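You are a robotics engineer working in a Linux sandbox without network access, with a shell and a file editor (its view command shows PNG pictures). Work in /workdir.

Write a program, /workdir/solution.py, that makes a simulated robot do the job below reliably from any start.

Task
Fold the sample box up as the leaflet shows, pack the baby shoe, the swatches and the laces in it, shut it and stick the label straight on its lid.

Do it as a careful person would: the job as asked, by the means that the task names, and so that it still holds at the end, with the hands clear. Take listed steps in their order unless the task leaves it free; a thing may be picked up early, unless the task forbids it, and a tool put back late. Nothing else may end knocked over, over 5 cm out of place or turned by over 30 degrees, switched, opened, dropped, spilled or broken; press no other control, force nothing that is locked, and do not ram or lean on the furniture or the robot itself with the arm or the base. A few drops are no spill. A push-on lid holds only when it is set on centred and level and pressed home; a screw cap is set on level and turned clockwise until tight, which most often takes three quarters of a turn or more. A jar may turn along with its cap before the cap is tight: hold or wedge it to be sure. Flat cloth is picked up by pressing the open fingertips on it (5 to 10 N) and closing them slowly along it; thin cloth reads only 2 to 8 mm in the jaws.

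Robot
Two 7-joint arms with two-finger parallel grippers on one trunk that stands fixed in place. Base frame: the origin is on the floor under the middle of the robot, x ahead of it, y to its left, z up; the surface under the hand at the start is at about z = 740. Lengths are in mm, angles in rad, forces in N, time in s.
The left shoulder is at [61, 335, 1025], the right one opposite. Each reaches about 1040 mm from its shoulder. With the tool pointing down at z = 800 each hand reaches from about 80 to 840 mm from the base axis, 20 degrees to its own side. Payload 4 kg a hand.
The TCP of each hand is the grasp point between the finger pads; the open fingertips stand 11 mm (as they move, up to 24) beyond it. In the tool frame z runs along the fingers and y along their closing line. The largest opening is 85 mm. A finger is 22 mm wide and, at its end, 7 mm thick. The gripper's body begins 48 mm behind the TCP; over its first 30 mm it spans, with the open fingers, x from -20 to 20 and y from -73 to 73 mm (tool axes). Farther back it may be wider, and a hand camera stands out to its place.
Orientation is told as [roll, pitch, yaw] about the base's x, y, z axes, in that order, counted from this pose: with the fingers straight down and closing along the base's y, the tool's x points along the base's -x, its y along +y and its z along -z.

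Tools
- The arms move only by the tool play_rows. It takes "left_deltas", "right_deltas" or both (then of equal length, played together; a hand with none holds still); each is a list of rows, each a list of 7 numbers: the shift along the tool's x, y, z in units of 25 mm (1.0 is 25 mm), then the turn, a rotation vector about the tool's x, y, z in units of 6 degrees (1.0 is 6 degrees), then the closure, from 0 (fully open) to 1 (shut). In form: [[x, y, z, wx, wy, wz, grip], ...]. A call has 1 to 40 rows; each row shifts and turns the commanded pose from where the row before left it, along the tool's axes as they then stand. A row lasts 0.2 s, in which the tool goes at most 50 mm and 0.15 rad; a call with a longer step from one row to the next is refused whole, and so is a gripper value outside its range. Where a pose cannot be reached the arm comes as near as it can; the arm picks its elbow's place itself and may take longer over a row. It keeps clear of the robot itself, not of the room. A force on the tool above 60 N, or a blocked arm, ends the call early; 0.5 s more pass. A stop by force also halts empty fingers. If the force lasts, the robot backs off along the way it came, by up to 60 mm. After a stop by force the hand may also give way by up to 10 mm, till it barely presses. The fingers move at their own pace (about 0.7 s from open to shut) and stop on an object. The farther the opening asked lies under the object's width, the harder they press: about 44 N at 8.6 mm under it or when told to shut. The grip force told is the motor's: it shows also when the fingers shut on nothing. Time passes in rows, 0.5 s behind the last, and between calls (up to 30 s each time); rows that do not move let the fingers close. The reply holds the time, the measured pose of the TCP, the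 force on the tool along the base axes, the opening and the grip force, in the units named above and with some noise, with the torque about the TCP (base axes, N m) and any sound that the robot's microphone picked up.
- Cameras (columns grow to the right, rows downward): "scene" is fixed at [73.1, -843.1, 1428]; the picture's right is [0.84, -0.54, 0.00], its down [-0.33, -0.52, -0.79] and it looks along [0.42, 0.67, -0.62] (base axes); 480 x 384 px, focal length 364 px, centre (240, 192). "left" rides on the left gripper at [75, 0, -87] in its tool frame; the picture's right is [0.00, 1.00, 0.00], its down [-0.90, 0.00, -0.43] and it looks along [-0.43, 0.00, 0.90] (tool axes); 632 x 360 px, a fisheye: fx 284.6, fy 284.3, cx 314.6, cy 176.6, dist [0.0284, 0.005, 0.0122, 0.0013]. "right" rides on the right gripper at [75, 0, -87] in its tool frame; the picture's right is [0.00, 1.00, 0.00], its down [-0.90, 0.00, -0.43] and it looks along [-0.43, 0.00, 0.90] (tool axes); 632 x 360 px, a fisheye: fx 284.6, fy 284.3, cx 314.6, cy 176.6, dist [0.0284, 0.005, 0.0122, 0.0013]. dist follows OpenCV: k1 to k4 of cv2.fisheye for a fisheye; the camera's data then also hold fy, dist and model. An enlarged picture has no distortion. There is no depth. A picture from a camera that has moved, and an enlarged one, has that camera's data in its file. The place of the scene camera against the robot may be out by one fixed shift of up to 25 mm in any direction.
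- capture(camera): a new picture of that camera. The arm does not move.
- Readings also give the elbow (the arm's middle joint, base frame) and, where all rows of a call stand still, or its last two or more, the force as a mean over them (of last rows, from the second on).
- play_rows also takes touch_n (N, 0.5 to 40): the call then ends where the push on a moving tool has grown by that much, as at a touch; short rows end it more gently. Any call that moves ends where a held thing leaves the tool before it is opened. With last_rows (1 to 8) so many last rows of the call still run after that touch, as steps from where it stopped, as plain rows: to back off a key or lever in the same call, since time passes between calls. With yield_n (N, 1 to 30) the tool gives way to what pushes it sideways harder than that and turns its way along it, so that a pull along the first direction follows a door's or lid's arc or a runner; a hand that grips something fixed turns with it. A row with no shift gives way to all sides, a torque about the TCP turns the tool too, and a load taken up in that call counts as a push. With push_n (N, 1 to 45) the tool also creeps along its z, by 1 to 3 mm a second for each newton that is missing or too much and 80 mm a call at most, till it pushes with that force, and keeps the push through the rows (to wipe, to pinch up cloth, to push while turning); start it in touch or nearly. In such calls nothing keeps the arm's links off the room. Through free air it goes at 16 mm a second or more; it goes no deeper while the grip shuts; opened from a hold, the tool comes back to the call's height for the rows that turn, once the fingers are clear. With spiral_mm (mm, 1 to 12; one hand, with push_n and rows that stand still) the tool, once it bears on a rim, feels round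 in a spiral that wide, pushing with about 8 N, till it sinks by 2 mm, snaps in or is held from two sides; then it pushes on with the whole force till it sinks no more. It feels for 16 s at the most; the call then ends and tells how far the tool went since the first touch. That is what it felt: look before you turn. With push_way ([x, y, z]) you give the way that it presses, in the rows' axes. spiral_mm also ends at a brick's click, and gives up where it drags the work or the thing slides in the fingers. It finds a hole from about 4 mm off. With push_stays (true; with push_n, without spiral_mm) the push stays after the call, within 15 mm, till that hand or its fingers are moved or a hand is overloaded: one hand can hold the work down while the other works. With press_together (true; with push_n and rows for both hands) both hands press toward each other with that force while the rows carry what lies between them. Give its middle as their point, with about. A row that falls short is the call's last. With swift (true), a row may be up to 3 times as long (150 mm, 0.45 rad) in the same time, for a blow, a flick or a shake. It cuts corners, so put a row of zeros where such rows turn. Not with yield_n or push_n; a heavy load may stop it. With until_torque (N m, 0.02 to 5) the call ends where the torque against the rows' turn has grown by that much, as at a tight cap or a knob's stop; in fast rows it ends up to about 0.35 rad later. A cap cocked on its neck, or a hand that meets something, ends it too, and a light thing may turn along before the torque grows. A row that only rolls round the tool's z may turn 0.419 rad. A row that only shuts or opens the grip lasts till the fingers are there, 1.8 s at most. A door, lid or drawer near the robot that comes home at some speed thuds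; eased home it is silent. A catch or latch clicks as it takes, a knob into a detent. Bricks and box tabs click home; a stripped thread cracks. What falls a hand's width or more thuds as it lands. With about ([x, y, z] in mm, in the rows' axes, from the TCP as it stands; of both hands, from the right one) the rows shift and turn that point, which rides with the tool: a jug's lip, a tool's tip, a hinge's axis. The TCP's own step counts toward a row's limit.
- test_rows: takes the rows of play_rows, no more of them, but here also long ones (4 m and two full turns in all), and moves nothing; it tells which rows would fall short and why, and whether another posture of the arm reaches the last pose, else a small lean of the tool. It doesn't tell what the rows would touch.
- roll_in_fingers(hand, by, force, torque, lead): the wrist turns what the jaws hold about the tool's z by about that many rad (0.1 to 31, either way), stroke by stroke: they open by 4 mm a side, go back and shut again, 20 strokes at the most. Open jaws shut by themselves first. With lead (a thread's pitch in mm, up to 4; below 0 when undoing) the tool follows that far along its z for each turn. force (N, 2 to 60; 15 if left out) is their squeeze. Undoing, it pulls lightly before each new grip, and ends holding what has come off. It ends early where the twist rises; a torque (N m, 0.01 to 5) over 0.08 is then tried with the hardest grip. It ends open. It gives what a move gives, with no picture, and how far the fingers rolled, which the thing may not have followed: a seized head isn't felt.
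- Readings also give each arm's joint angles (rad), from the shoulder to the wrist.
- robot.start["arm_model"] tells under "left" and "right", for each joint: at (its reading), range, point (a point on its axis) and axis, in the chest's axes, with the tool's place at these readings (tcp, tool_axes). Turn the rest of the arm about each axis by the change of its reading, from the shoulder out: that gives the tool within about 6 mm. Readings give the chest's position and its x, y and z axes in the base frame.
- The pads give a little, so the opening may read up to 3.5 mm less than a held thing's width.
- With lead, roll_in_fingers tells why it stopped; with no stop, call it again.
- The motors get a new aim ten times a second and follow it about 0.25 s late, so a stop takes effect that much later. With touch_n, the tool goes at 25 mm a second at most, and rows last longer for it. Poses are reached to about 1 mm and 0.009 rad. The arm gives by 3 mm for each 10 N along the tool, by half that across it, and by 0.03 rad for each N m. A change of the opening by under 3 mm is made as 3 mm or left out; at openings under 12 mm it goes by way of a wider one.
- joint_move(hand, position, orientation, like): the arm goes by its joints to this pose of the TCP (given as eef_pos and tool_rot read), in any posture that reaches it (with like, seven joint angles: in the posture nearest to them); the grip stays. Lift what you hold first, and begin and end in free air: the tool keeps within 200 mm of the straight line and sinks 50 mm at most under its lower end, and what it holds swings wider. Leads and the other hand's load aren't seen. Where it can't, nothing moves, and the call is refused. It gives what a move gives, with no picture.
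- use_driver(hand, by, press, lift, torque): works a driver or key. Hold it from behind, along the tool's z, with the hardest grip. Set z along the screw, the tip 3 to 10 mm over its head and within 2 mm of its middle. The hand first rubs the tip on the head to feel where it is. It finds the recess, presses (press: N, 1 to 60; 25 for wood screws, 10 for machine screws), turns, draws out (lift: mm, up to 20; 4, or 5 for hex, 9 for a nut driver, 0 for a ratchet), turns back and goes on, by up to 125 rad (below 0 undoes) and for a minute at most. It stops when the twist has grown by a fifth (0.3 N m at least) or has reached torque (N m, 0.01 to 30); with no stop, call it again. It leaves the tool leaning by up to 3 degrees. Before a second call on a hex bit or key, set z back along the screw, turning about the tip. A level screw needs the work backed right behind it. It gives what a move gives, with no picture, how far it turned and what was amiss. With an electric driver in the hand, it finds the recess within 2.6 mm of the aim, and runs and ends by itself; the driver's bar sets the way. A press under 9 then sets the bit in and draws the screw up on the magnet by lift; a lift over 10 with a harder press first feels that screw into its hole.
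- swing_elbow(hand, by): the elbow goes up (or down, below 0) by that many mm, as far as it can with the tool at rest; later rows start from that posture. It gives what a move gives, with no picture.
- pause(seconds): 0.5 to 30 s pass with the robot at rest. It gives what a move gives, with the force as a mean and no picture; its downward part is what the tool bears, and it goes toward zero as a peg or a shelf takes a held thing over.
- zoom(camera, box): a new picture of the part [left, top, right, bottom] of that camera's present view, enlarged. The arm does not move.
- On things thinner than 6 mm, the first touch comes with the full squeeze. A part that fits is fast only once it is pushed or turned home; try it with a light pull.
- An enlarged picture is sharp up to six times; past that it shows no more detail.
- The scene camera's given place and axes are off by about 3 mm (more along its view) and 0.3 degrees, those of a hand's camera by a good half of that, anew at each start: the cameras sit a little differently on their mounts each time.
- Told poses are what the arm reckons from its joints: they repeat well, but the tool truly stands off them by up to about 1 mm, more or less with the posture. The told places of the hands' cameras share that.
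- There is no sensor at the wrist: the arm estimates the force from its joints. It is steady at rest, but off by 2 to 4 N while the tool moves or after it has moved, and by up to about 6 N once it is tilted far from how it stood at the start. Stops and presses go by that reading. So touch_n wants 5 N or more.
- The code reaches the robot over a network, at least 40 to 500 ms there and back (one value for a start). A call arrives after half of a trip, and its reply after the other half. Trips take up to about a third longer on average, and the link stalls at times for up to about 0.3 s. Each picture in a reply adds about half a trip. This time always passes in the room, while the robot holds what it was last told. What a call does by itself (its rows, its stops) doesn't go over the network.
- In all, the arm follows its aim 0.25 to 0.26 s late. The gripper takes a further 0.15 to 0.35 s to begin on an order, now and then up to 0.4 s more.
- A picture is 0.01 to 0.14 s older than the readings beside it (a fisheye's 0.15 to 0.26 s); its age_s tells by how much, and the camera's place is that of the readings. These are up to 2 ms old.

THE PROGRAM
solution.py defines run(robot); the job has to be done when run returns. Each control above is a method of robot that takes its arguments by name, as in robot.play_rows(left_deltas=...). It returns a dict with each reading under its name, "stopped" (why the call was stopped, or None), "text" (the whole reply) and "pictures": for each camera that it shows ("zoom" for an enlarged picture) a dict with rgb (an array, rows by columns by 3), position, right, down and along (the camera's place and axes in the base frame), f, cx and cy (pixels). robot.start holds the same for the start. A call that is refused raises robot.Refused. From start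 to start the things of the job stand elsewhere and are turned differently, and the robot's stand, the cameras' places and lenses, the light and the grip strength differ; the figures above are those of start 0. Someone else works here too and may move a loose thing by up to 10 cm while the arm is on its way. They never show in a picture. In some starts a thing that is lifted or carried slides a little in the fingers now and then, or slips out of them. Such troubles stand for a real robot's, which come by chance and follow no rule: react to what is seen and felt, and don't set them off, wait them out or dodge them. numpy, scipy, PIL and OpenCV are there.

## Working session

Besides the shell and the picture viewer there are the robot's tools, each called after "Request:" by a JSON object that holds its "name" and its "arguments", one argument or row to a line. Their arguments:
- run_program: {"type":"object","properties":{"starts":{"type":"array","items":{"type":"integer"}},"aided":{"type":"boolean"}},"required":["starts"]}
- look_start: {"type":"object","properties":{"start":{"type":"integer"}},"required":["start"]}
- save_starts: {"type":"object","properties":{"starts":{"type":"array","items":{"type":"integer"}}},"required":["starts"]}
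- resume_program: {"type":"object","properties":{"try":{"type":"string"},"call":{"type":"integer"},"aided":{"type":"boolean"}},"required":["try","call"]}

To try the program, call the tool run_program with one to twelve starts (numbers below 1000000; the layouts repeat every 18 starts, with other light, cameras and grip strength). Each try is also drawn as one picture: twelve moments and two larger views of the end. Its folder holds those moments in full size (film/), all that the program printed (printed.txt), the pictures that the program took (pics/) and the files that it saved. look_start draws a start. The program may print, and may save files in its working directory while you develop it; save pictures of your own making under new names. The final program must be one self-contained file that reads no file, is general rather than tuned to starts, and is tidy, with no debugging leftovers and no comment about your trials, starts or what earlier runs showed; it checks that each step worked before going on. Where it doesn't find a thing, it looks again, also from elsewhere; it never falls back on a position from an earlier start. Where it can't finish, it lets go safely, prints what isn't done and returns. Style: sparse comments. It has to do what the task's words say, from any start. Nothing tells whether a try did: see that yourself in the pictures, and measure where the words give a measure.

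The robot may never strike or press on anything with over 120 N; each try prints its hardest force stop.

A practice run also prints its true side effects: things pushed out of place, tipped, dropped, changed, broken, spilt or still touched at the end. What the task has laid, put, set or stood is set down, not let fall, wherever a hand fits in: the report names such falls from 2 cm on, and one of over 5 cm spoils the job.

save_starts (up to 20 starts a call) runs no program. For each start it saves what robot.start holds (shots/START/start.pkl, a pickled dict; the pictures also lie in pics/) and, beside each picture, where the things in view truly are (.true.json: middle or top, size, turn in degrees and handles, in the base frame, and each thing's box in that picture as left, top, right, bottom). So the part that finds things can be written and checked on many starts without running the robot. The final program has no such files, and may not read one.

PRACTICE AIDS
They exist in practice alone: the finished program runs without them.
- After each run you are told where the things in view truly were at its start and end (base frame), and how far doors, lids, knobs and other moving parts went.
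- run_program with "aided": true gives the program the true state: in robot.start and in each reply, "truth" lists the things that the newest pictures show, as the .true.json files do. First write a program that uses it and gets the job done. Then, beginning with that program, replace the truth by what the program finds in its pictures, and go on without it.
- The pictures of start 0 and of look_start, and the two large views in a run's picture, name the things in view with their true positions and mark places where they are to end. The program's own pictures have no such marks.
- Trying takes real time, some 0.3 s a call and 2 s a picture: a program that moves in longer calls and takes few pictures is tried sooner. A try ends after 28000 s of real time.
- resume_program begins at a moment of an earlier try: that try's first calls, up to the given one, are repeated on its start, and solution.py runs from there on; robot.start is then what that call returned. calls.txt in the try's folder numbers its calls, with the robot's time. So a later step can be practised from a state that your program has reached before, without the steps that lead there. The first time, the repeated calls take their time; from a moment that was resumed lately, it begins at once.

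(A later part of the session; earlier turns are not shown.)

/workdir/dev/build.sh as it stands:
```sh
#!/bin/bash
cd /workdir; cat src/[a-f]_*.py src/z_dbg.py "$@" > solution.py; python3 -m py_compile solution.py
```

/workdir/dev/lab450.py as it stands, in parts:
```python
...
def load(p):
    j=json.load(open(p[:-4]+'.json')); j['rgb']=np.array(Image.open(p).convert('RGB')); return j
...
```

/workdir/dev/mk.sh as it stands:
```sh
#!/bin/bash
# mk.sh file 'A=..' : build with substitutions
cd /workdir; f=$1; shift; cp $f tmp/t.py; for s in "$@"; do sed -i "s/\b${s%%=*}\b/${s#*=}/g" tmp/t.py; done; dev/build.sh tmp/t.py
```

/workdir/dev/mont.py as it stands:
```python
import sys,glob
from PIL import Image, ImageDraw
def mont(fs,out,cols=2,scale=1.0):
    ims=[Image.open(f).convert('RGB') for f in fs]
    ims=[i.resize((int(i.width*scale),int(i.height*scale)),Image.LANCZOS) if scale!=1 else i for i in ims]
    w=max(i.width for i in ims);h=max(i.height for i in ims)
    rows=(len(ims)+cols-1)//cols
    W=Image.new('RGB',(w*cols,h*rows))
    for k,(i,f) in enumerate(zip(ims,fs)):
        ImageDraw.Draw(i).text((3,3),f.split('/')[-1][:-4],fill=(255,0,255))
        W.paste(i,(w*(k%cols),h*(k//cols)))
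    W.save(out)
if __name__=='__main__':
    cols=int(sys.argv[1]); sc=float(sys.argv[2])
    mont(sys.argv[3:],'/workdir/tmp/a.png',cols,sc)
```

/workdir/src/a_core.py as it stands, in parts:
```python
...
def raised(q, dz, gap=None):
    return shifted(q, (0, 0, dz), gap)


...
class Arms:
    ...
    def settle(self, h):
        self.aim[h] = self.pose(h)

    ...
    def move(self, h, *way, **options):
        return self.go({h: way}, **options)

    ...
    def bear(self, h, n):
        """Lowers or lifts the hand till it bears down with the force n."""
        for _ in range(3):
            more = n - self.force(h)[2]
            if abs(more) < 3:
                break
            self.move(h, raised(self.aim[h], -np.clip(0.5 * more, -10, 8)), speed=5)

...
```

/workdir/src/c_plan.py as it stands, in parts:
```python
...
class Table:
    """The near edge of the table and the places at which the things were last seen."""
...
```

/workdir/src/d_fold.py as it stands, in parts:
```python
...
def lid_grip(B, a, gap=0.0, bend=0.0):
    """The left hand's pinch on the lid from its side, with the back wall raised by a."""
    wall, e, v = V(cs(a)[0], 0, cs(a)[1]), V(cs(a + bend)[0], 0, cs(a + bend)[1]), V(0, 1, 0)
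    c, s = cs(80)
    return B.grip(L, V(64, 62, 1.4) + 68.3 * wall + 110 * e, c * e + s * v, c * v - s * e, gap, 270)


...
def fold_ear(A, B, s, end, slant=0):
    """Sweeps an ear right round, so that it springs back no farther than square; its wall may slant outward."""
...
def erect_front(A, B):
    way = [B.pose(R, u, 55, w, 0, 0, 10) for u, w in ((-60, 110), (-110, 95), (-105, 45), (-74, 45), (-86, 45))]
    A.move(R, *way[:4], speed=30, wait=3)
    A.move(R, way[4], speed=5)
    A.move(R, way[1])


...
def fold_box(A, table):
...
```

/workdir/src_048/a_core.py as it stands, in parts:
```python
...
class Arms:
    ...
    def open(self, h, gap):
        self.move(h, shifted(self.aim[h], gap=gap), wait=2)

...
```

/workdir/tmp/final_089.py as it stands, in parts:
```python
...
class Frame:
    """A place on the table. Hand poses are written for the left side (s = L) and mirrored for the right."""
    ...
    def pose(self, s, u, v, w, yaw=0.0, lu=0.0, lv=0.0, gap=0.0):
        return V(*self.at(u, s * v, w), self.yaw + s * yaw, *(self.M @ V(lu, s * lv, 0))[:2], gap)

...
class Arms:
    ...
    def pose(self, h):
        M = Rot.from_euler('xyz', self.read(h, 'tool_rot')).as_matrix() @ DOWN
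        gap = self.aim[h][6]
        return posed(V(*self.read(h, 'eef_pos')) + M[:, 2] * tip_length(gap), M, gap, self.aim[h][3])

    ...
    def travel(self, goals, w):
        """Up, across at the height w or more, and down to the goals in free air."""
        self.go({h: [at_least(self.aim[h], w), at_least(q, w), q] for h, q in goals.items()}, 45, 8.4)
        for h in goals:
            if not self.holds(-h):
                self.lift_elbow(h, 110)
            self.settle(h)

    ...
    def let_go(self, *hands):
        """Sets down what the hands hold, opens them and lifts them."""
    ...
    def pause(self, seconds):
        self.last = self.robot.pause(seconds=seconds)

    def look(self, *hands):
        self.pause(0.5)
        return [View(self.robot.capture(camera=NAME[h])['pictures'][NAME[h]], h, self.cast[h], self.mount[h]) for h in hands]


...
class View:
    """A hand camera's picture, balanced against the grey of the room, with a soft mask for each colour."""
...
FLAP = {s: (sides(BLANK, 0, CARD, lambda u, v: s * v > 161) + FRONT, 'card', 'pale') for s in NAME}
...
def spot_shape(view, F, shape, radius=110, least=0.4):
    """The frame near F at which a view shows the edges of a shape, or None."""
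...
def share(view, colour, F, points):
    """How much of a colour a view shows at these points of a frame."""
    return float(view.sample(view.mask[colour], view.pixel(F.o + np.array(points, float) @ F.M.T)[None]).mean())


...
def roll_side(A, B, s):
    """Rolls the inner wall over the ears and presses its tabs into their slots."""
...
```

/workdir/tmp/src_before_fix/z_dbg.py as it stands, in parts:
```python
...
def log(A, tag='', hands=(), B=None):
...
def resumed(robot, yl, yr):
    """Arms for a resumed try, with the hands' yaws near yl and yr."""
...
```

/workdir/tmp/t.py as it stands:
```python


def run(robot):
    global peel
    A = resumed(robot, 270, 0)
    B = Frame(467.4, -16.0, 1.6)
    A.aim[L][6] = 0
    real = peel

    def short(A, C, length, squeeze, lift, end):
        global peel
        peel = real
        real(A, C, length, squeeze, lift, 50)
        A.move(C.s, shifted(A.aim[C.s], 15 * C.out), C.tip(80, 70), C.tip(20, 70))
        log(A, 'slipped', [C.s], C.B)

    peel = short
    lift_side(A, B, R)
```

View /workdir/runs/089_start506/film.png

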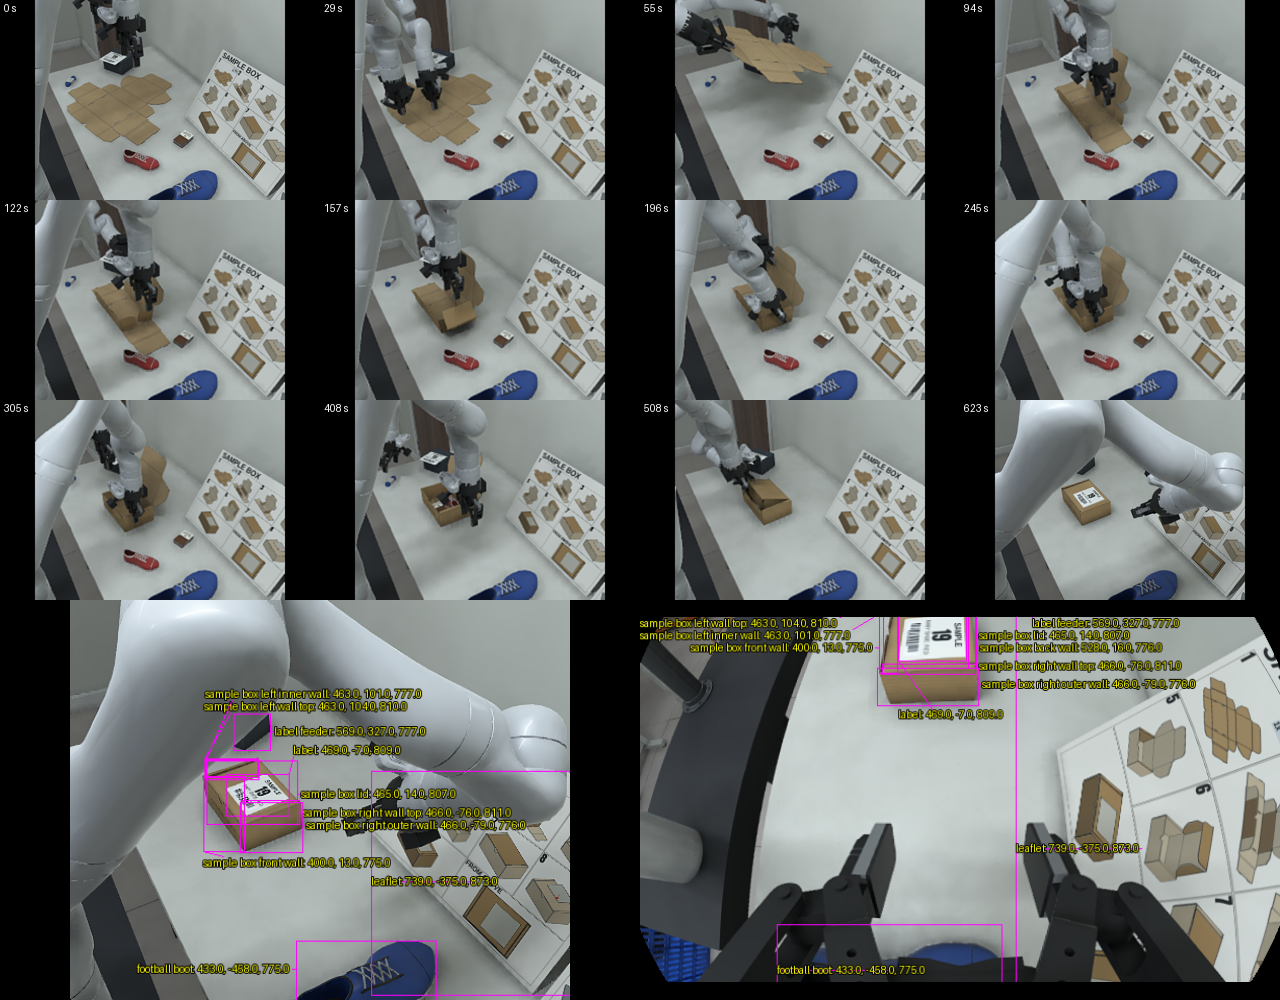

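```bash
cd /workdir; sed -n 52,80p runs/089_start506/calls.txt | tr '\n' ';'; ls runs/089_start506/pics | head -40 | tr '\n' ' '; cat > dev/t_fold.py <<'E'


def run(robot):
    A, table = Arms(robot), Table()
    fold_box(A, table)
E
dev/build.sh dev/t_fold.py
```

```text
52 116.5 s play_rows;53 117.7 s play_rows;54 118.7 s play_rows;55 119.5 s play_rows;56 121.3 s play_rows;57 122.4 s pause;58 122.5 s capture;59 124.6 s play_rows;60 126.7 s play_rows;61 130.3 s play_rows;62 132.5 s play_rows;63 134.4 s play_rows;64 137.4 s play_rows;65 139.6 s play_rows;66 141.4 s play_rows;67 144.0 s play_rows;68 148.1 s play_rows;69 149.8 s play_rows;70 150.6 s play_rows;71 152.4 s play_rows;72 154.2 s play_rows;73 156.6 s play_rows;74 157.7 s pause;75 157.8 s capture;76 160.0 s play_rows;77 162.6 s play_rows;78 165.8 s play_rows;79 167.4 s play_rows;80 169.6 s play_rows;000_left.json 000_left.png 000_right.json 000_right.png 000_scene.json 000_scene.png 004_left.json 004_left.png 005_right.json 005_right.png 009_left.json 009_left.png 010_right.json 010_right.png 014_left.json 014_left.png 015_right.json 015_right.png 020_right.json 020_right.png 028_right.json 028_right.png 058_right.json 058_right.png 075_right.json 075_right.png 096_right.json 096_right.png 135_right.json 135_right.png 151_left.json 151_left.png 159_left.json 159_left.png 191_left.json 191_left.png 201_right.json 201_right.png 206_right.json 206_right.png 
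```

Request:
{"name": "run_program", "arguments": {
  "starts": [506],
  "aided": true
}}

```text
start 506: the program ran to its end; ended at 266 s after 136 calls; force stops 0; side effects: none; picture: runs/090_start506/film.png
truly, at the start (base frame, mm): sample box middle [400.0, 37.0, 741.0], turned -74.0 degrees; baby shoe middle [383.0, -278.0, 762.0], turned -141.0 degrees; sample box inside top [404.0, 38.0, 743.0], turned -74.0 degrees; swatches middle [563.0, -266.0, 748.0], turned -74.0 degrees; laces middle [315.0, 320.0, 749.0], turned -136.0 degrees; label middle [537.0, 310.0, 815.0], turned -63.0 degrees; label feeder middle [569.0, 327.0, 777.0], turned -63.0 degrees; sample box left back ear middle [460.0, 177.0, 741.0], turned to 0.0 degrees (shut 90.0, open 0.0); sample box left lid wing middle [558.0, 193.0, 741.0], turned to 0.0 degrees (shut 90.0, open 0.0); sample box right wall top middle [445.0, -122.0, 741.0], turned to 0.0 degrees (shut 90.0, open 0.0); sample box right outer wall middle [435.0, -86.0, 741.0], turned to 0.0 degrees (shut 90.0, open 0.0); sample box right inner wall middle [455.0, -157.0, 741.0], turned to 0.0 degrees (shut 90.0, open 0.0); sample box left inner wall middle [345.0, 231.0, 741.0], turned to 0.0 degrees (shut 90.0, open 0.0); sample box left wall top middle [355.0, 195.0, 741.0], turned to 0.0 degrees (shut 90.0, open 0.0); sample box left outer wall middle [365.0, 159.0, 741.0], turned to 0.0 degrees (shut 90.0, open 0.0); sample box right back ear middle [525.0, -51.0, 741.0], turned to 0.0 degrees (shut 90.0, open 0.0)
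truly, at the end (base frame, mm): sample box middle [467.0, 6.0, 741.0], turned -90.0 degrees; baby shoe middle [383.0, -278.0, 762.0], turned -141.0 degrees; sample box inside top [471.0, 6.0, 743.0], turned -90.0 degrees; swatches middle [563.0, -266.0, 748.0], turned -74.0 degrees; laces middle [315.0, 320.0, 749.0], turned -136.0 degrees; label middle [537.0, 310.0, 815.0], turned -63.0 degrees; sample box right wall top middle [466.0, -85.0, 810.0], turned to 80.5 degrees (shut 90.0, open 0.0); sample box right inner wall middle [466.0, -81.0, 777.0], turned to 98.8 degrees (shut 90.0, open 0.0); sample box right outer wall middle [466.0, -88.0, 776.0], turned to 89.7 degrees (shut 90.0, open 0.0); sample box right lid wing middle [558.0, -102.0, 867.0], turned to -3.2 degrees (shut 90.0, open 0.0); sample box right front ear middle [431.0, -84.0, 775.0], turned to 89.6 degrees (shut 90.0, open 0.0); sample box lid middle [557.0, 5.0, 867.0], turned to -22.9 degrees (shut 90.0, open 0.0); sample box front wall middle [403.0, 6.0, 775.0], turned to 89.3 degrees (shut 90.0, open 0.0); sample box back wall middle [531.0, 5.0, 776.0], turned to 89.1 degrees (shut 90.0, open 0.0); sample box left wall top middle [467.0, 96.0, 810.0], turned to 80.5 degrees (shut 90.0, open 0.0); sample box left lid wing middle [559.0, 113.0, 867.0], turned to -1.4 degrees (shut 90.0, open 0.0)
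truly, parts that move: sample box left back ear turns from 90 (shut) to 0 (open) degrees: 0 at the start, 0 to 172 on the way, 89.6 at the end; sample box left lid wing turns from 90 (shut) to 0 (open) degrees: 0 at the start, -1.5 to 0.4 on the way, -1.4 at the end; sample box right wall top turns from 90 (shut) to 0 (open) degrees: 0 at the start, -0.3 to 85.8 on the way, 80.5 at the end; sample box right outer wall turns from 90 (shut) to 0 (open) degrees: 0 at the start, -1.7 to 90.4 on the way, 89.7 at the end; sample box right inner wall turns from 90 (shut) to 0 (open) degrees: 0 at the start, 0 to 131.7 on the way, 98.8 at the end; sample box left inner wall turns from 90 (shut) to 0 (open) degrees: 0 at the start, 0 to 136.8 on the way, 98.8 at the end; sample box left wall top turns from 90 (shut) to 0 (open) degrees: 0 at the start, 0 to 87.8 on the way, 80.5 at the end; sample box left outer wall turns from 90 (shut) to 0 (open) degrees: 0 at the start, -0.1 to 90.4 on the way, 89.7 at the end
```

```bash
cd /workdir; sed -n 24,70p $(ls -d runs/* | tail -1)/log.txt | cut -c1-200
```

```text
box t94 box-2,1,1/0 B88 Lid-21
ear t100 r[-45.9 -46.6 13.6] d[-1 0 0] f[0 3 0] e167 j-11,55,-45|16,33,148 box-2,1,-0/0 F78 RFe166
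ear t108 r[45.0 -47.3 12.5] d[2 1 1] f[-4 -2 -1] e119 j-2,47,-31|28,4,139 box-2,1,1/0 RFe91 RBe172 RW-3
held t117 l[74.4 61.7 178.1] d[-1 0 -11] f[2 5 17] e51 j-13,57,-11|-76,76,-33 w3.2 box-3,-1,-0/0 F84 B92 Lid-10 RBe96
   spot shape 0.6 0.84 (469.5,-13.8,2.0) T(468,-13,2)
box t120 box-1,1,0/0
behind 0.00 1.00 t120 box-1,1,0/0
push -2.2 t124 r[0.1 -238.4 0.1] d[-1 7 -1] f[1 -12 5] e116 j-10,45,-32|40,37,133 l[75.0 64.3 178.2] d[-1 0 -11] f[2 5 16] e51 j-13,57,-11|-76,76,-33 w3.2 box-1,1,0/0
peeled t128 r[-0.6 -172.0 62.8] d[-1 -1 -1] f[-1 -1 3] e116 j-5,40,-37|33,46,132 box-1,3,0/0 RT9 RI82
hem t131 r[1.0 -185.6 41.8] d[-1 -1 -1] f[-1 3 0] e194 j-36,53,-54|26,33,156 w3.2 box-1,1,0/0 RO2 RT5 RI56
let go t137 r[0.6 -157.3 142.5] d[-1 -1 -1] f[0 1 -0] e132 j-17,34,-49|23,52,142 w40.0 box-2,-0,0/0 RO35 RT0 RI36
astride t141 r[29.0 -92.9 84.4] d[-1 -1 -1] f[1 2 1] e255 j-42,70,-69|36,23,149 w62.1 box-2,-1,0/0 RO81 RT5 RI54
level t144 r[29.2 -81.9 51.4] d[-1 -1 -1] f[0 1 2] e67 j10,35,-20|41,11,115 w33.6 box-2,-1,0/0 RO88 RT10 RI121
down t147 r[29.5 -86.6 44.8] d[-2 -1 -6] f[-1 -2 8] e11 j33,35,-2|44,17,105 w17.9 box-2,-1,0/0 RBe92 RO90 RT29 RI132
 !! t150 stopped in row 8 (right hand): the held thing left the tool; the commanded pose is now the measured one
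 !! t154 stopped in row 3 (right hand): the held thing left the tool; the commanded pose is now the measured one
 !! t159 heard: click, click
pressed t159 r[29.2 -92.7 6.6] d[-1 -4 -21] f[-7 -1 40] e-6 j35,39,4|50,8,100 w12.2 box-2,-2,0/0 RBe90 RT86 RI95
loose t161 r[28.0 -93.6 7.6] d[-0 -3 -22] f[1 1 -0] e2 j33,39,1|49,10,101 w15.7 box-2,-2,0/0
outside 0.00 clicks 2 t168 box-2,-2,0/0 RT82 RI97
wall held t174 r[-11.5 -91.1 47.6] d[1 1 -9] f[-4 -3 18] e79 j13,40,-24|23,44,132 w9.6 l[75.0 62.6 177.1] d[-1 2 -10] f[2 -1 16] e52 j-13,57,-11|-76,75,-32 w3.2 box-2,-1,0/0 F88
   spot shape 0.6 0.82 (471.6,-11.9,2.4) T(470,-13,2)
box t192 box-2,-1,-0/0 B88 Lid-23
ear t198 l[-45.8 46.2 13.6] d[-1 0 0] f[-1 2 2] e156 j-6,53,-41|11,28,145 box-1,-1,-0/0 LFe172
ear t206 l[46.5 46.3 13.9] d[0 -0 0] f[-3 0 -1] e92 j5,45,-24|15,0,141 box-1,-1,-0/0 LFe95 LBe172
   spot shape 0.7 0.83 (472.5,-11.9,2.2) T(471,-13,2)
box t211 box-2,-1,-0/0
behind 0.00 0.94 t211 box-2,-1,-0/0
push -3.5 t216 l[-0.9 237.1 0.0] d[-0 -6 -1] f[-1 11 5] e107 j-5,44,-29|37,35,128 r[-11.8 -91.9 46.1] d[-2 0 -8] f[1 -2 16] e78 j13,40,-24|23,43,132 w9.6 box-2,-2,-0/0
peeled t219 l[-1.3 172.0 66.4] d[-0 1 -6] f[-5 3 12] e107 j0,38,-35|30,46,128 box-2,-5,-0/0 LT4 LI84
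hem t223 l[-0.4 185.3 41.4] d[0 2 -0] f[-1 -0 1] e180 j-31,50,-50|22,26,153 w2.9 box-2,-2,-0/0 LI57
let go t228 l[0.2 157.6 142.6] d[-0 0 -1] f[-2 1 1] e109 j-9,32,-42|18,50,139 w40.0 box-1,-1,-0/0 LI37
astride t233 l[28.3 92.6 84.6] d[-0 1 -1] f[-1 2 1] e242 j-38,65,-63|30,13,147 w62.1 box-1,-1,-0/0 LBe95 LO78 LT5 LI56
level t236 l[28.3 81.0 52.1] d[-0 1 -2] f[-0 1 2] e37 j22,34,-10|27,10,119 w31.4 box-1,-1,-0/0 LBe93 LO87 LT10 LI123
down t238 l[27.9 84.4 45.5] d[0 3 -7] f[-4 -1 11] e-14 j42,35,6|28,18,113 w19.2 box-1,-0,-0/0 LFe90 LBe90 LO90 LT21 LI137
 !! t240 stopped in row 8 (left hand): the held thing left the tool; the commanded pose is now the measured one
 !! t244 stopped in row 3 (left hand): the held thing left the tool; the commanded pose is now the measured one
 !! t247 heard: click, click
pressed t250 l[27.8 92.5 6.7] d[0 4 -22] f[-9 -1 41] e-24 j43,40,9|31,10,110 w11.5 box-1,3,-0/0 LT88 LI92
loose t252 l[27.7 91.9 8.0] d[0 5 -23] f[-1 1 2] e-23 j43,40,8|31,11,110 w14.7 box-1,1,-0/0
outside 0.00 clicks 2 t260 box-2,-0,-0/0 LT80
   place -10.14 470.00 10.00 0 
```

```bash
cd /workdir; sed -n 76,137p runs/089_start506/calls.txt | awk '{printf "%s:%s%s ", $1,$2,substr($4,1,2)}'; python3 dev/mont.py 2 1 runs/089_start506/pics/{075,096,135}_right.png runs/089_start506/pics/201_right.png
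```

```text
76:160.0pl 77:162.6pl 78:165.8pl 79:167.4pl 80:169.6pl 81:171.3pl 82:173.1pl 83:174.8pl 84:176.1pl 85:177.1pl 86:178.1pl 87:180.6pl 88:183.2pl 89:184.9pl 90:185.9pl 91:188.3pl 92:189.1pl 93:190.2pl 94:191.2pl 95:193.7pl 96:196.3pl 97:197.5pl 98:198.9pl 99:199.9pl 100:200.9pl 101:201.9pl 102:202.7pl 103:205.2pl 104:207.0pl 105:208.8pl 106:209.8pl 107:211.5pl 108:212.6pa 109:212.7ca 110:213.8pl 111:215.0pl 112:216.4pl 113:217.4pl 114:218.2pl 115:219.0pl 116:220.0pl 117:220.8pl 118:224.2pl 119:227.2pl 120:232.5pl 121:237.3pl 122:238.4pa 123:238.5ca 124:244.9pl 125:246.5pl 126:252.6pl 127:254.4pl 128:256.2pl 129:257.3pa 130:257.4ca 131:259.5pl 132:261.6pl 133:265.2pl 134:267.5pl 135:268.9pl 136:271.9pl 137:274.1pl 
```

View /workdir/tmp/a.png

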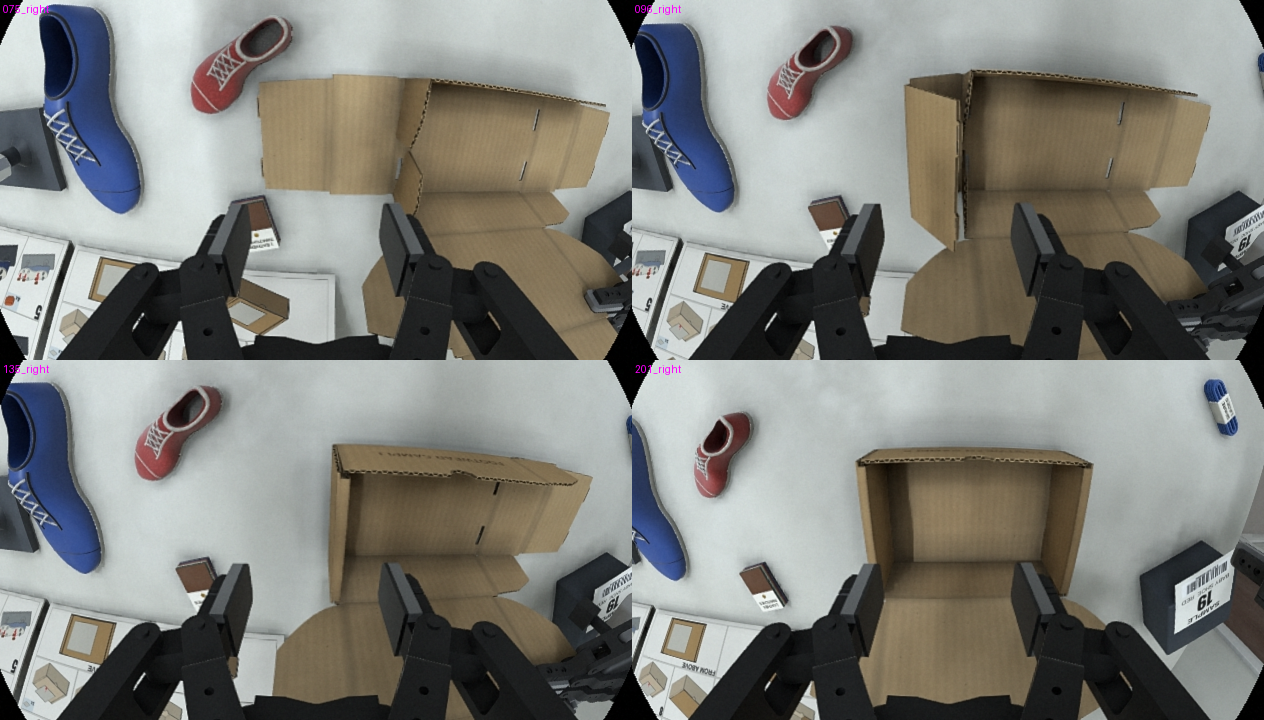

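```bash
cd /workdir; cat > dev/t_roll.py <<'E'


def run(robot):
    A = resumed(robot, 270, 0)
    A.aim[L][6] = 0
    A.pause(0.5)
    b = [t for t in A.last['truth'] if t['name'] == 'sample box'][0]
    out(str(b))
    B = Frame(BX, BY, BYAW)
    s = R
    for _ in range(3):
        try:
            roll_side(A, B, s)
        except Bump:
            A.let_go(s)
        A.travel({s: B.pose(s, -20, 110, 175, gap=60)}, 110)
        view, = A.look(s)
        outside = share(view, 'card', B, [(u, s * v, 45) for u in range(-40, 21, 10) for v in (108, 114, 120)])
        log(A, 'outside %.2f clicks %d' % (outside, A.clicks), [], B)
        if outside < 0.3:
            return B
E
python3 - <<'E'
import json,sys,numpy as np
sys.path.insert(0,'/workdir')
import importlib.util
sp=importlib.util.spec_from_file_location('s','/workdir/tmp/final_089.py'); S=importlib.util.module_from_spec(sp); sp.loader.exec_module(S)
for n in ('075','096'):
    j=json.load(open('/workdir/runs/089_start506/pics/%s_right.json'%n)); print({k:j[k] for k in ('position','right','along')})
    M=np.column_stack([j['right'],j['down'],j['along']])
    y=np.array(j['right']); z=-0.43*np.array(j['down'])+0.9*np.array(j['along']); z/=np.linalg.norm(z); x=np.cross(y,z)
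    tcp=np.array(j['position'])-75*x+87*z
    print(tcp, np.degrees(np.arctan2(-y[0],y[1])))
E
```

```text
{'position': [366.9, -203.9, 1019.3], 'right': [-0.053, 0.9985, -0.0047], 'along': [0.4265, 0.0184, -0.9043]}
[ 441.40032143 -200.35753202  931.94889489] 3.0383868152535247
{'position': [358.5, -135.0, 1021.2], 'right': [-0.0499, 0.9987, -0.0032], 'along': [0.4343, 0.0188, -0.9006]}
[ 433.76230295 -131.52101944  934.49976441] 2.8604022673653087
```

```bash
cd /workdir; python3 - <<'E'
import json,sys,numpy as np
from PIL import Image
import importlib.util
sp=importlib.util.spec_from_file_location('s','/workdir/tmp/final_089.py'); S=importlib.util.module_from_spec(sp); sp.loader.exec_module(S)
j=json.load(open('/workdir/runs/089_start506/pics/075_right.json')); j['rgb']=np.array(Image.open('/workdir/runs/089_start506/pics/075_right.png').convert('RGB'))
v=S.View(j,S.R,np.ones(3)); F=S.spot_shape(v,S.Frame(450,-20,3),S.FLAP[S.R]); print(F.o,F.yaw)
E
dev/mk.sh dev/t_roll.py 'BX=448.3' 'BY=-20.6' 'BYAW=2.9'
```

```text
[445.46264315 -21.5827681  740.        ] 2.90606180890207
```

Request:
{"name": "resume_program", "arguments": {
  "try": "089_start506",
  "call": 65,
  "aided": true
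}}

```text
start 506: the program ran to its end; ended at 196 s after 38 calls; force stops 0; side effects: sample box lid is still touched; sample box left dust is still touched; picture: runs/091_start506/film.png
truly, at the start (base frame, mm): sample box middle [400.0, 37.0, 741.0], turned -74.0 degrees; baby shoe middle [383.0, -278.0, 762.0], turned -141.0 degrees; sample box inside top [404.0, 38.0, 743.0], turned -74.0 degrees; swatches middle [563.0, -266.0, 748.0], turned -74.0 degrees; laces middle [315.0, 320.0, 749.0], turned -136.0 degrees; label middle [537.0, 310.0, 815.0], turned -63.0 degrees; label feeder middle [569.0, 327.0, 777.0], turned -63.0 degrees; sample box left back ear middle [460.0, 177.0, 741.0], turned to 0.0 degrees (shut 90.0, open 0.0); sample box left lid wing middle [558.0, 193.0, 741.0], turned to 0.0 degrees (shut 90.0, open 0.0); sample box right wall top middle [445.0, -122.0, 741.0], turned to 0.0 degrees (shut 90.0, open 0.0); sample box right outer wall middle [435.0, -86.0, 741.0], turned to 0.0 degrees (shut 90.0, open 0.0); sample box right inner wall middle [455.0, -157.0, 741.0], turned to 0.0 degrees (shut 90.0, open 0.0); sample box left inner wall middle [345.0, 231.0, 741.0], turned to 0.0 degrees (shut 90.0, open 0.0); sample box left wall top middle [355.0, 195.0, 741.0], turned to 0.0 degrees (shut 90.0, open 0.0); sample box left outer wall middle [365.0, 159.0, 741.0], turned to 0.0 degrees (shut 90.0, open 0.0); sample box right back ear middle [525.0, -51.0, 741.0], turned to 0.0 degrees (shut 90.0, open 0.0)
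truly, at the end (base frame, mm): sample box middle [455.0, -22.0, 746.0], turned -87.0 degrees; baby shoe middle [383.0, -278.0, 762.0], turned -141.0 degrees; sample box inside top [459.0, -22.0, 748.0], turned -87.0 degrees; swatches middle [563.0, -266.0, 748.0], turned -74.0 degrees; laces middle [315.0, 320.0, 749.0], turned -136.0 degrees; label middle [537.0, 310.0, 815.0], turned -63.0 degrees; sample box left lid wing middle [528.0, 89.0, 872.0], turned to -0.4 degrees (shut 90.0, open 0.0); sample box tuck flap middle [542.0, -18.0, 964.0], turned to 0.2 degrees (shut 90.0, open 0.0); sample box lid middle [533.0, -18.0, 872.0], turned to 0.5 degrees (shut 90.0, open 0.0); sample box right lid wing middle [538.0, -126.0, 873.0], turned to -1.3 degrees (shut 90.0, open 0.0); sample box right wall top middle [463.0, -112.0, 815.0], turned to 82.0 degrees (shut 90.0, open 0.0); sample box left back ear middle [517.0, 99.0, 774.0], turned to 0.2 degrees (shut 90.0, open 0.0); sample box right front ear middle [425.0, -114.0, 783.0], turned to 89.6 degrees (shut 90.0, open 0.0); sample box right inner wall middle [461.0, -108.0, 782.0], turned to 97.3 degrees (shut 90.0, open 0.0); sample box right outer wall middle [461.0, -116.0, 781.0], turned to 89.6 degrees (shut 90.0, open 0.0); sample box right back ear middle [497.0, -110.0, 778.0], turned to 89.6 degrees (shut 90.0, open 0.0)
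truly, parts that move: sample box left back ear turns from 90 (shut) to 0 (open) degrees: 0 at the start, 0 to 0.2 on the way, 0.2 at the end; sample box left lid wing turns from 90 (shut) to 0 (open) degrees: 0 at the start, -1 to 0.6 on the way, -0.4 at the end; sample box right wall top turns from 90 (shut) to 0 (open) degrees: 0 at the start, 0 to 82.9 on the way, 82 at the end; sample box right outer wall turns from 90 (shut) to 0 (open) degrees: 0 at the start, -1.7 to 90.4 on the way, 89.6 at the end; sample box right inner wall turns from 90 (shut) to 0 (open) degrees: 0 at the start, 0 to 120.5 on the way, 97.3 at the end; sample box left inner wall turns from 90 (shut) to 0 (open) degrees: 0 at the start, 0 to 0 on the way, 0 at the end; sample box left wall top turns from 90 (shut) to 0 (open) degrees: 0 at the start, 0 to 0 on the way, -0 at the end; sample box left outer wall turns from 90 (shut) to 0 (open) degrees: 0 at the start, 0 to 0 on the way, 0 at the end
```

```bash
cd /workdir; cat $(ls -d runs/* | tail -1)/log.txt | cut -c1-200
```

```text
{'name': 'sample box', 'centre': [446.0, -23.0, 742.0], 'size': [186.0, 128.0, 3.0], 'yaw': -87.0, 'tilt': 0, 'foot_top_z': [740.0, 743.0]}
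astride t146 r[28.1 -93.3 84.3] d[-0 -0 -1] f[0 2 0] e261 j-44,70,-70|37,23,148 w61.4 box-3,-1,-1/0 B77 Lid7 RFe88 RBe96 RO83 RT5 RI50
level t149 r[28.2 -81.5 55.6] d[-0 -1 -5] f[0 1 6] e66 j9,33,-21|41,10,115 w33.9 box-3,-1,-1/0 RBe89 RO89 RT8 RI116
down t150 r[28.6 -83.6 50.2] d[-1 -4 -11] f[-3 2 19] e11 j33,32,-1|46,14,103 w27.2 box-3,-2,-1/0 RT24
 !! t158 stopped in row 1 (right hand): the held thing left the tool; the commanded pose is now the measured one
pressed t162 r[29.8 -92.3 8.2] d[-2 -5 -20] f[-5 -1 41] e-19 j39,38,7|53,5,96 w12.5 box-1,-3,-1/0 B83 Lid-1 RT69 RI109
loose t165 r[29.0 -91.0 10.1] d[-1 -6 -22] f[3 1 0] e-9 j37,37,5|53,6,97 w15.7 box1,-0,-1/0 RT63 RI114
pressed t174 r[28.5 -91.4 8.0] d[-1 -4 -20] f[-5 -1 43] e-15 j38,38,6|55,6,94 w11.2 box4,-3,0/0 RT70 RI109
loose t177 r[27.5 -91.5 9.3] d[0 -4 -21] f[0 0 1] e-7 j37,37,5|54,6,95 w14.7 box5,-2,0/0 RT66 RI112
 !! t186 heard: click, click
pressed t186 r[29.6 -94.4 6.6] d[-2 -4 -20] f[-6 1 41] e-19 j39,38,8|57,4,92 w11.5 box5,-5,0/0 RT83 RI98
loose t188 r[29.0 -94.1 8.3] d[-1 -4 -22] f[0 1 0] e-13 j38,38,6|56,6,93 w15.4 box7,-3,0/0
outside 0.00 clicks 2 t196 box7,-2,0/4
```

```bash
cd /workdir; sed -n 20,60p runs/089_start506/calls.txt | awk '{printf "%s:%s%s ", $1,$2,substr($4,1,2)}'; python3 - <<'E'
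import json,sys,numpy as np
from PIL import Image
import importlib.util
sp=importlib.util.spec_from_file_location('s','/workdir/tmp/final_089.py'); S=importlib.util.module_from_spec(sp); sp.loader.exec_module(S)
for n in ('058','075'):
    j=json.load(open('/workdir/runs/089_start506/pics/%s_right.json'%n)); j['rgb']=np.array(Image.open('/workdir/runs/089_start506/pics/%s_right.png'%n).convert('RGB'))
    v=S.View(j,S.R,np.ones(3)); F=S.spot_shape(v,S.Frame(450,-20,3),S.FLAP[S.R]); print(F.o,F.yaw,j['position'])
E
grep -E "place|spot shape|^carried|^lid" runs/090_start506/log.txt | cut -c1-230 | head -12; python3 dev/mont.py 2 1 runs/089_start506/pics/{058,075}_right.png runs/089_start506/film/04* runs/089_start506/film/03*
```

```text
20:38.6pa 21:39.6pl 22:40.7pa 23:40.8ca 24:43.3pl 25:44.5pl 26:45.9pl 27:49.5pl 28:54.8pl 29:56.5pl 30:58.2pl 31:62.1pl 32:72.7pa 33:75.3pl 34:77.3pl 35:79.5pl 36:82.1pa 37:84.3pl 38:85.7pl 39:86.8pl 40:87.6pl 41:89.2pl 42:90.4pl 43:93.6pl 44:94.7pa 45:94.8ca 46:101.3pl 47:103.0pl 48:109.1pl 49:110.9pl 50:114.3pl 51:115.5pl 52:116.5pl 53:117.7pl 54:118.7pl 55:119.5pl 56:121.3pl 57:122.4pa 58:122.5ca 59:124.6pl 60:126.7pl [460.50179064 -15.24273255 740.        ] 2.6534094650261584 [374.6, -180.7, 1019.7]
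[445.46264315 -21.5827681  740.        ] 2.90606180890207 [366.9, -203.9, 1019.3]
   place 11.42 470.00 -10.00 3 
lid t57 r[-96.6 -50.6 335.3] d[1 1 -1] f[-0 -2 -3] e5 j82,0,0|55,65,-18 w2.9 l[220.7 61.8 190.6] d[-1 0 0] f[2 2 -3] e23 j-7,79,-7|-77,100,-164 w3.2 box-4,-2,0/21 F20
carried t60 r[-71.1 -35.5 169.5] d[-0 -1 -0] f[-2 0 2] e-28 j36,42,13|-20,91,70 w3.8 l[146.3 65.9 321.7] d[-2 -1 0] f[4 3 -2] e29 j-10,52,-8|-72,91,-95 w3.2 box-28,13,-3/25 F139 B23 Lid4 RFe-3
carried t74 r[-65.0 -50.2 114.3] d[1 0 0] f[-2 -1 -1] e-34 j48,28,16|-10,49,66 w2.9 l[110.4 62.3 245.2] d[-0 -0 -2] f[2 4 -0] e41 j-12,51,-10|-74,79,-53 w3.2 box-2,-1,0/1 F92 B70 RFe-1
carried t76 r[-71.6 -50.5 45.5] d[0 0 -2] f[-2 -4 3] e-47 j56,32,19|-10,23,61 w2.9 l[17.6 62.8 174.8] d[0 -1 -1] f[3 4 0] e59 j-16,54,-12|-82,71,3 w3.2 box-1,-1,0/0 F81 B103
carried t78 r[-73.7 -50.1 44.8] d[-1 0 -2] f[-1 -3 2] e-57 j61,32,22|-9,17,58 w3.2 l[-3.8 62.4 163.9] d[2 -0 -8] f[-1 8 13] e59 j-16,55,-11|-82,72,1 w5.8 box1,-1,0/0 F76 B124 Lid-18
carried t83 r[-58.1 -49.8 45.1] d[2 -0 -1] f[-2 0 4] e-27 j39,41,10|-14,53,71 w2.9 l[138.6 62.9 153.3] d[-1 -1 -2] f[4 3 3] e31 j-9,67,-6|-73,85,-77 w3.2 box-2,-1,0/0 F101 B85 Lid-36
carried t84 r[-63.9 -49.7 45.9] d[-0 -0 -2] f[-2 -1 4] e-31 j45,35,12|-12,38,67 w3.2 l[107.7 62.4 171.9] d[-0 -0 -0] f[2 3 0] e40 j-11,60,-9|-74,79,-53 w3.2 box-0,-1,0/0 F91 Lid-18
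   spot shape 0.6 0.80 (470.6,-11.8,2.5) T(469,-11,3)
   spot shape 0.6 0.84 (469.5,-13.8,2.0) T(468,-13,2)
   spot shape 0.6 0.82 (471.6,-11.9,2.4) T(470,-13,2)
   spot shape 0.7 0.83 (472.5,-11.9,2.2) T(471,-13,2)
```

View /workdir/tmp/a.png

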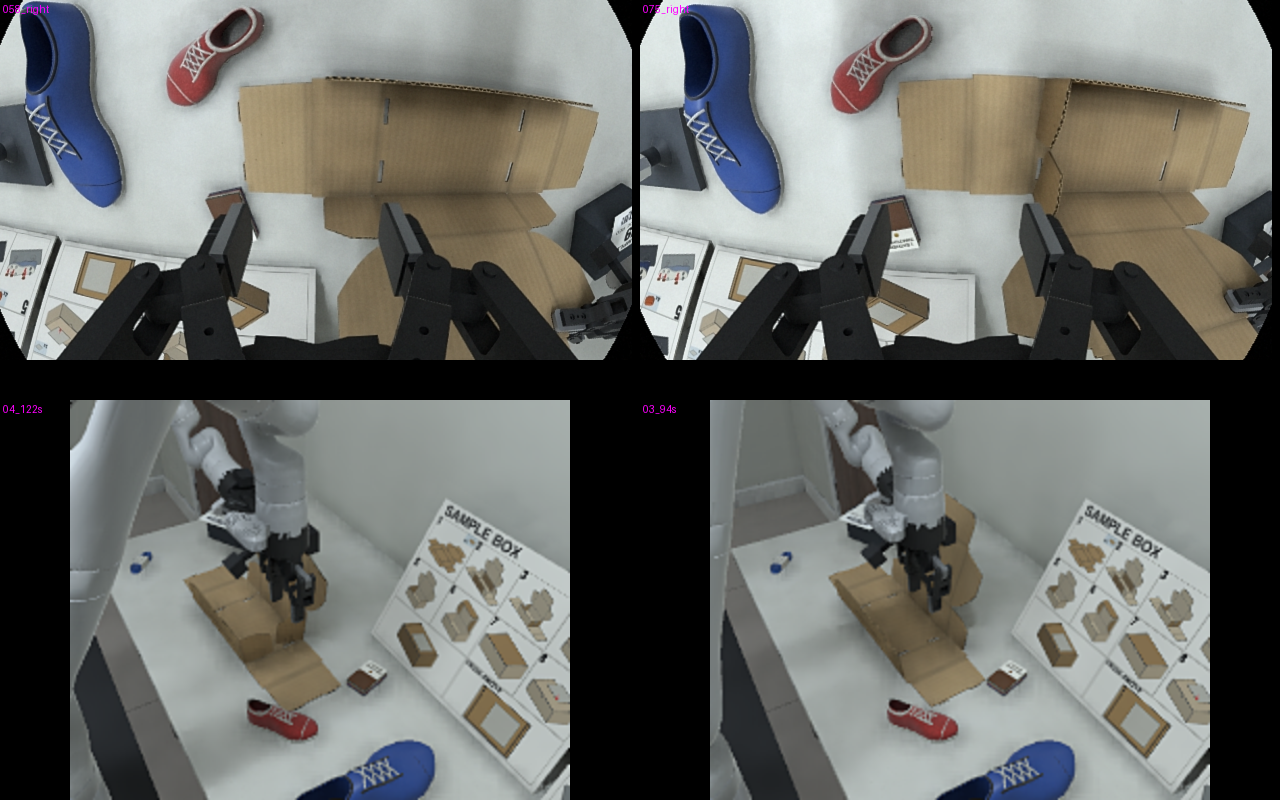

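```bash
cd /workdir; cat > dev/t_ears.py <<'E'


def run(robot):
    A = resumed(robot, 270, 0)
    A.aim[L][6] = 0
    A.aim[R][6] = 60
    A.settle(R)
    A.pause(0.5)
    B, s = Frame(461.5, -15.2, 2.65), R
    log(A, 'start', [L, R], B)
    for end in (-1, 1):
        fold_ear(A, B, s, end)
        log(A, 'after', [L], B)
    erect_front(A, B)
    log(A, 'erect', [L, R], B)
    A.move(L, raised(lid_grip(B, 93, 0, -10), -8), speed=15)
    log(A, 'moved', [L], B)
    A.bear(L, 18)
    log(A, 'held', [L], B)
E
dev/build.sh dev/t_ears.py
```

```text
(no output)
```

Request:
{"name": "resume_program", "arguments": {
  "try": "089_start506",
  "call": 45,
  "aided": true
}}

```text
start 506: the program ran to its end; ended at 119 s after 10 calls; force stops 0; side effects: sample box lid is still touched; sample box left dust is still touched; picture: runs/092_start506/film.png
truly, at the start (base frame, mm): sample box middle [400.0, 37.0, 741.0], turned -74.0 degrees; baby shoe middle [383.0, -278.0, 762.0], turned -141.0 degrees; sample box inside top [404.0, 38.0, 743.0], turned -74.0 degrees; swatches middle [563.0, -266.0, 748.0], turned -74.0 degrees; laces middle [315.0, 320.0, 749.0], turned -136.0 degrees; label middle [537.0, 310.0, 815.0], turned -63.0 degrees; label feeder middle [569.0, 327.0, 777.0], turned -63.0 degrees; sample box left back ear middle [460.0, 177.0, 741.0], turned to 0.0 degrees (shut 90.0, open 0.0); sample box left lid wing middle [558.0, 193.0, 741.0], turned to 0.0 degrees (shut 90.0, open 0.0); sample box right wall top middle [445.0, -122.0, 741.0], turned to 0.0 degrees (shut 90.0, open 0.0); sample box right outer wall middle [435.0, -86.0, 741.0], turned to 0.0 degrees (shut 90.0, open 0.0); sample box right inner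 wall middle [455.0, -157.0, 741.0], turned to 0.0 degrees (shut 90.0, open 0.0); sample box left inner wall middle [345.0, 231.0, 741.0], turned to 0.0 degrees (shut 90.0, open 0.0); sample box left wall top middle [355.0, 195.0, 741.0], turned to 0.0 degrees (shut 90.0, open 0.0); sample box left outer wall middle [365.0, 159.0, 741.0], turned to 0.0 degrees (shut 90.0, open 0.0); sample box right back ear middle [525.0, -51.0, 741.0], turned to 0.0 degrees (shut 90.0, open 0.0)
truly, at the end (base frame, mm): sample box middle [448.0, -19.0, 742.0], turned -87.0 degrees; baby shoe middle [383.0, -278.0, 762.0], turned -141.0 degrees; sample box inside top [452.0, -19.0, 743.0], turned -87.0 degrees; swatches middle [563.0, -266.0, 748.0], turned -74.0 degrees; laces middle [315.0, 320.0, 749.0], turned -136.0 degrees; label middle [537.0, 310.0, 815.0], turned -63.0 degrees; sample box left lid wing middle [525.0, 93.0, 871.0], turned to -0.1 degrees (shut 90.0, open 0.0); sample box tuck flap middle [541.0, -14.0, 963.0], turned to 0.2 degrees (shut 90.0, open 0.0); sample box lid middle [530.0, -15.0, 871.0], turned to 2.0 degrees (shut 90.0, open 0.0); sample box front wall middle [380.0, -23.0, 775.0], turned to 83.9 degrees (shut 90.0, open 0.0); sample box right front ear middle [414.0, -114.0, 777.0], turned to 83.8 degrees (shut 90.0, open 0.0); sample box left back ear middle [511.0, 103.0, 774.0], turned to 0.2 degrees (shut 90.0, open 0.0); sample box right back ear middle [493.0, -104.0, 778.0], turned to 96.1 degrees (shut 90.0, open 0.0); sample box right outer wall middle [455.0, -146.0, 742.0], turned to 0.0 degrees (shut 90.0, open 0.0); sample box back wall middle [517.0, -16.0, 775.0], turned to 81.0 degrees (shut 90.0, open 0.0); sample box right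 wall top middle [456.0, -184.0, 742.0], turned to 0.1 degrees (shut 90.0, open 0.0)
truly, parts that move: sample box left back ear turns from 90 (shut) to 0 (open) degrees: 0 at the start, 0 to 0.2 on the way, 0.2 at the end; sample box left lid wing turns from 90 (shut) to 0 (open) degrees: 0 at the start, -0.6 to 0.7 on the way, -0.1 at the end; sample box right wall top turns from 90 (shut) to 0 (open) degrees: 0 at the start, 0 to 0.1 on the way, 0.1 at the end; sample box right outer wall turns from 90 (shut) to 0 (open) degrees: 0 at the start, -1.7 to 1.2 on the way, 0 at the end; sample box right inner wall turns from 90 (shut) to 0 (open) degrees: 0 at the start, 0 to 0 on the way, 0 at the end; sample box left inner wall turns from 90 (shut) to 0 (open) degrees: 0 at the start, 0 to 0 on the way, 0 at the end; sample box left wall top turns from 90 (shut) to 0 (open) degrees: 0 at the start, 0 to 0 on the way, -0 at the end; sample box left outer wall turns from 90 (shut) to 0 (open) degrees: 0 at the start, 0 to 0 on the way, 0 at the end
```

```bash
cd /workdir; cat $(ls -d runs/* | tail -1)/log.txt | cut -c1-260; grep -h "^held" runs/07[89]_*/log.txt | sed 's/e[-0-9]* j[-0-9,|]*//' | cut -c1-140
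```

```text
start t96 l[116.3 66.1 169.0] d[-0 0 0] f[4 2 10] e40 j-11,61,-8|-74,79,-52 w2.9 r[-20.0 -160.4 174.9] d[0 0 0] f[0 2 0] e13 j17,21,-4|1,56,160 w60.2 box1,0,0/0 B80 Lid-11
ear t102 r[-47.5 -47.2 13.2] d[1 1 1] f[1 1 2] e175 j-12,55,-46|19,32,146 box-15,2,-1/0 F80 B70 Lid-2 RFe153
after t104 l[114.2 66.7 165.3] d[2 -1 4] f[1 3 5] e39 j-11,61,-8|-74,79,-52 w3.2 box-15,2,-1/0 RFe84
ear t110 r[41.6 -48.0 12.8] d[5 2 1] f[-7 -5 2] e112 j-2,46,-30|25,2,142 box-9,4,0/0 RBe172
after t112 l[114.9 66.3 165.4] d[1 -0 4] f[1 3 4] e40 j-11,61,-8|-74,79,-52 w3.2 box-14,-0,0/0 RBe96
erect t118 l[115.6 66.7 166.9] d[1 -1 2] f[3 2 8] e39 j-11,61,-8|-74,79,-52 w3.2 r[-110.7 -55.5 94.6] d[1 1 0] f[1 2 -0] e117 j1,30,-44|23,34,123 box-8,-0,0/0 F84 B73 Lid-5
moved t119 l[73.8 63.5 175.5] d[0 -1 -5] f[3 6 18] e51 j-13,56,-11|-77,75,-30 w3.2 box-14,-3,0/0 B81 Lid2
held t119 l[73.8 63.5 175.5] d[0 -1 -5] f[3 6 18] e51 j-13,56,-11|-77,75,-30 w3.2 box-14,-3,0/0
held t139 l[73.6 63.1 178.5] d[0 -1 -12] f[1 3 16]  w3.2 box-2,3,0/0 F84 B92 Lid-9 RBe96
held t133 l[73.1 60.3 175.7] d[1 2 -15] f[-3 2 16]  w3.2 box-2,-4,-0/0 F84 B92 Lid-9 RBe96
held t118 l[72.7 59.7 178.5] d[1 2 -11] f[0 -4 17]  w2.9 box-2,-1,0/0 F84 Lid-9 RBe95
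held t118 l[73.7 63.3 180.0] d[0 -1 -12] f[3 4 18]  w3.2 box-3,1,0/0 F84 B92 Lid-10 RBe95
held t127 l[75.3 61.4 180.0] d[-1 1 -9] f[1 2 15]  w3.2 box-1,2,-1/0 F84 B92 Lid-10 RBe96
held t119 l[74.8 63.6 179.1] d[-1 -2 -8] f[5 4 18]  w3.2 box-1,2,0/0 F84 B92 Lid-9 RBe95
held t133 l[74.3 61.2 177.6] d[-0 1 -11] f[1 6 17]  w3.1 box-2,-1,0/0 F84 B92 Lid-9 RBe96
held t117 l[75.0 62.7 177.3] d[-1 -1 -11] f[-0 4 17]  w3.1 box-2,-2,-1/0 F84 B92 Lid-10 RBe95
held t124 l[74.4 62.3 177.6] d[-1 -0 -11] f[2 2 18]  w3.2 box-1,-0,1/0 F84 B92 Lid-10 RBe96
held t142 l[74.0 61.6 178.6] d[-0 0 -11] f[1 3 15]  w3.3 box-2,-3,-1/0 F84 B92 Lid-10 RBe96
held t116 l[73.7 61.2 181.6] d[0 1 -7] f[-0 -2 20]  w3.2 box-2,-1,1/0 F83 B92 Lid-9 RBe95
held t124 l[75.2 61.0 177.7] d[-1 1 -9] f[1 1 18]  w3.1 box-1,-1,-0/0 F84 B92 Lid-10 RBe96
held t120 l[75.3 62.5 177.9] d[-2 -1 -10] f[2 1 18]  w3.2 box-2,-0,0/0 F84 B92 Lid-10 RBe96
held t132 l[74.0 62.8 177.2] d[-0 -1 -9] f[5 7 16]  w3.3 box-2,-0,0/0 F84 B92 Lid-10 RBe96
held t118 l[74.1 60.5 177.1] d[-0 2 -11] f[1 4 17]  w3.3 box-4,0,0/0 F84 B90 Lid-8 RBe96
held t122 l[74.2 62.1 172.9] d[-0 -0 -10] f[2 2 16]  w3.2 box-4,-11,-2/0 F85 B92 Lid-10 RBe96
held t120 l[74.1 60.9 176.9] d[-0 1 -11] f[3 -3 16]  w3.2 box-2,-1,-0/0 F85 B92 Lid-9 RBe95
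held t189 l[74.2 63.9 179.2] d[-0 -2 -10] f[1 8 18]  w3.2 box-1,-0,-0/0 F84 Lid-9 RBe96
held t120 l[73.1 62.5 178.1] d[1 -1 -10] f[-0 2 17]  w3.1 box-5,-1,-1/0 F84 B92 Lid-10 RBe96
held t124 l[75.1 62.0 180.6] d[-1 0 -10] f[2 1 18]  w3.3 box-0,-1,0/0 F83 B92 Lid-10 RBe96
held t117 l[74.1 61.6 179.3] d[-0 0 -12] f[3 9 16]  w3.2 box-2,3,0/0 F84 B92 Lid-10 RBe95
```

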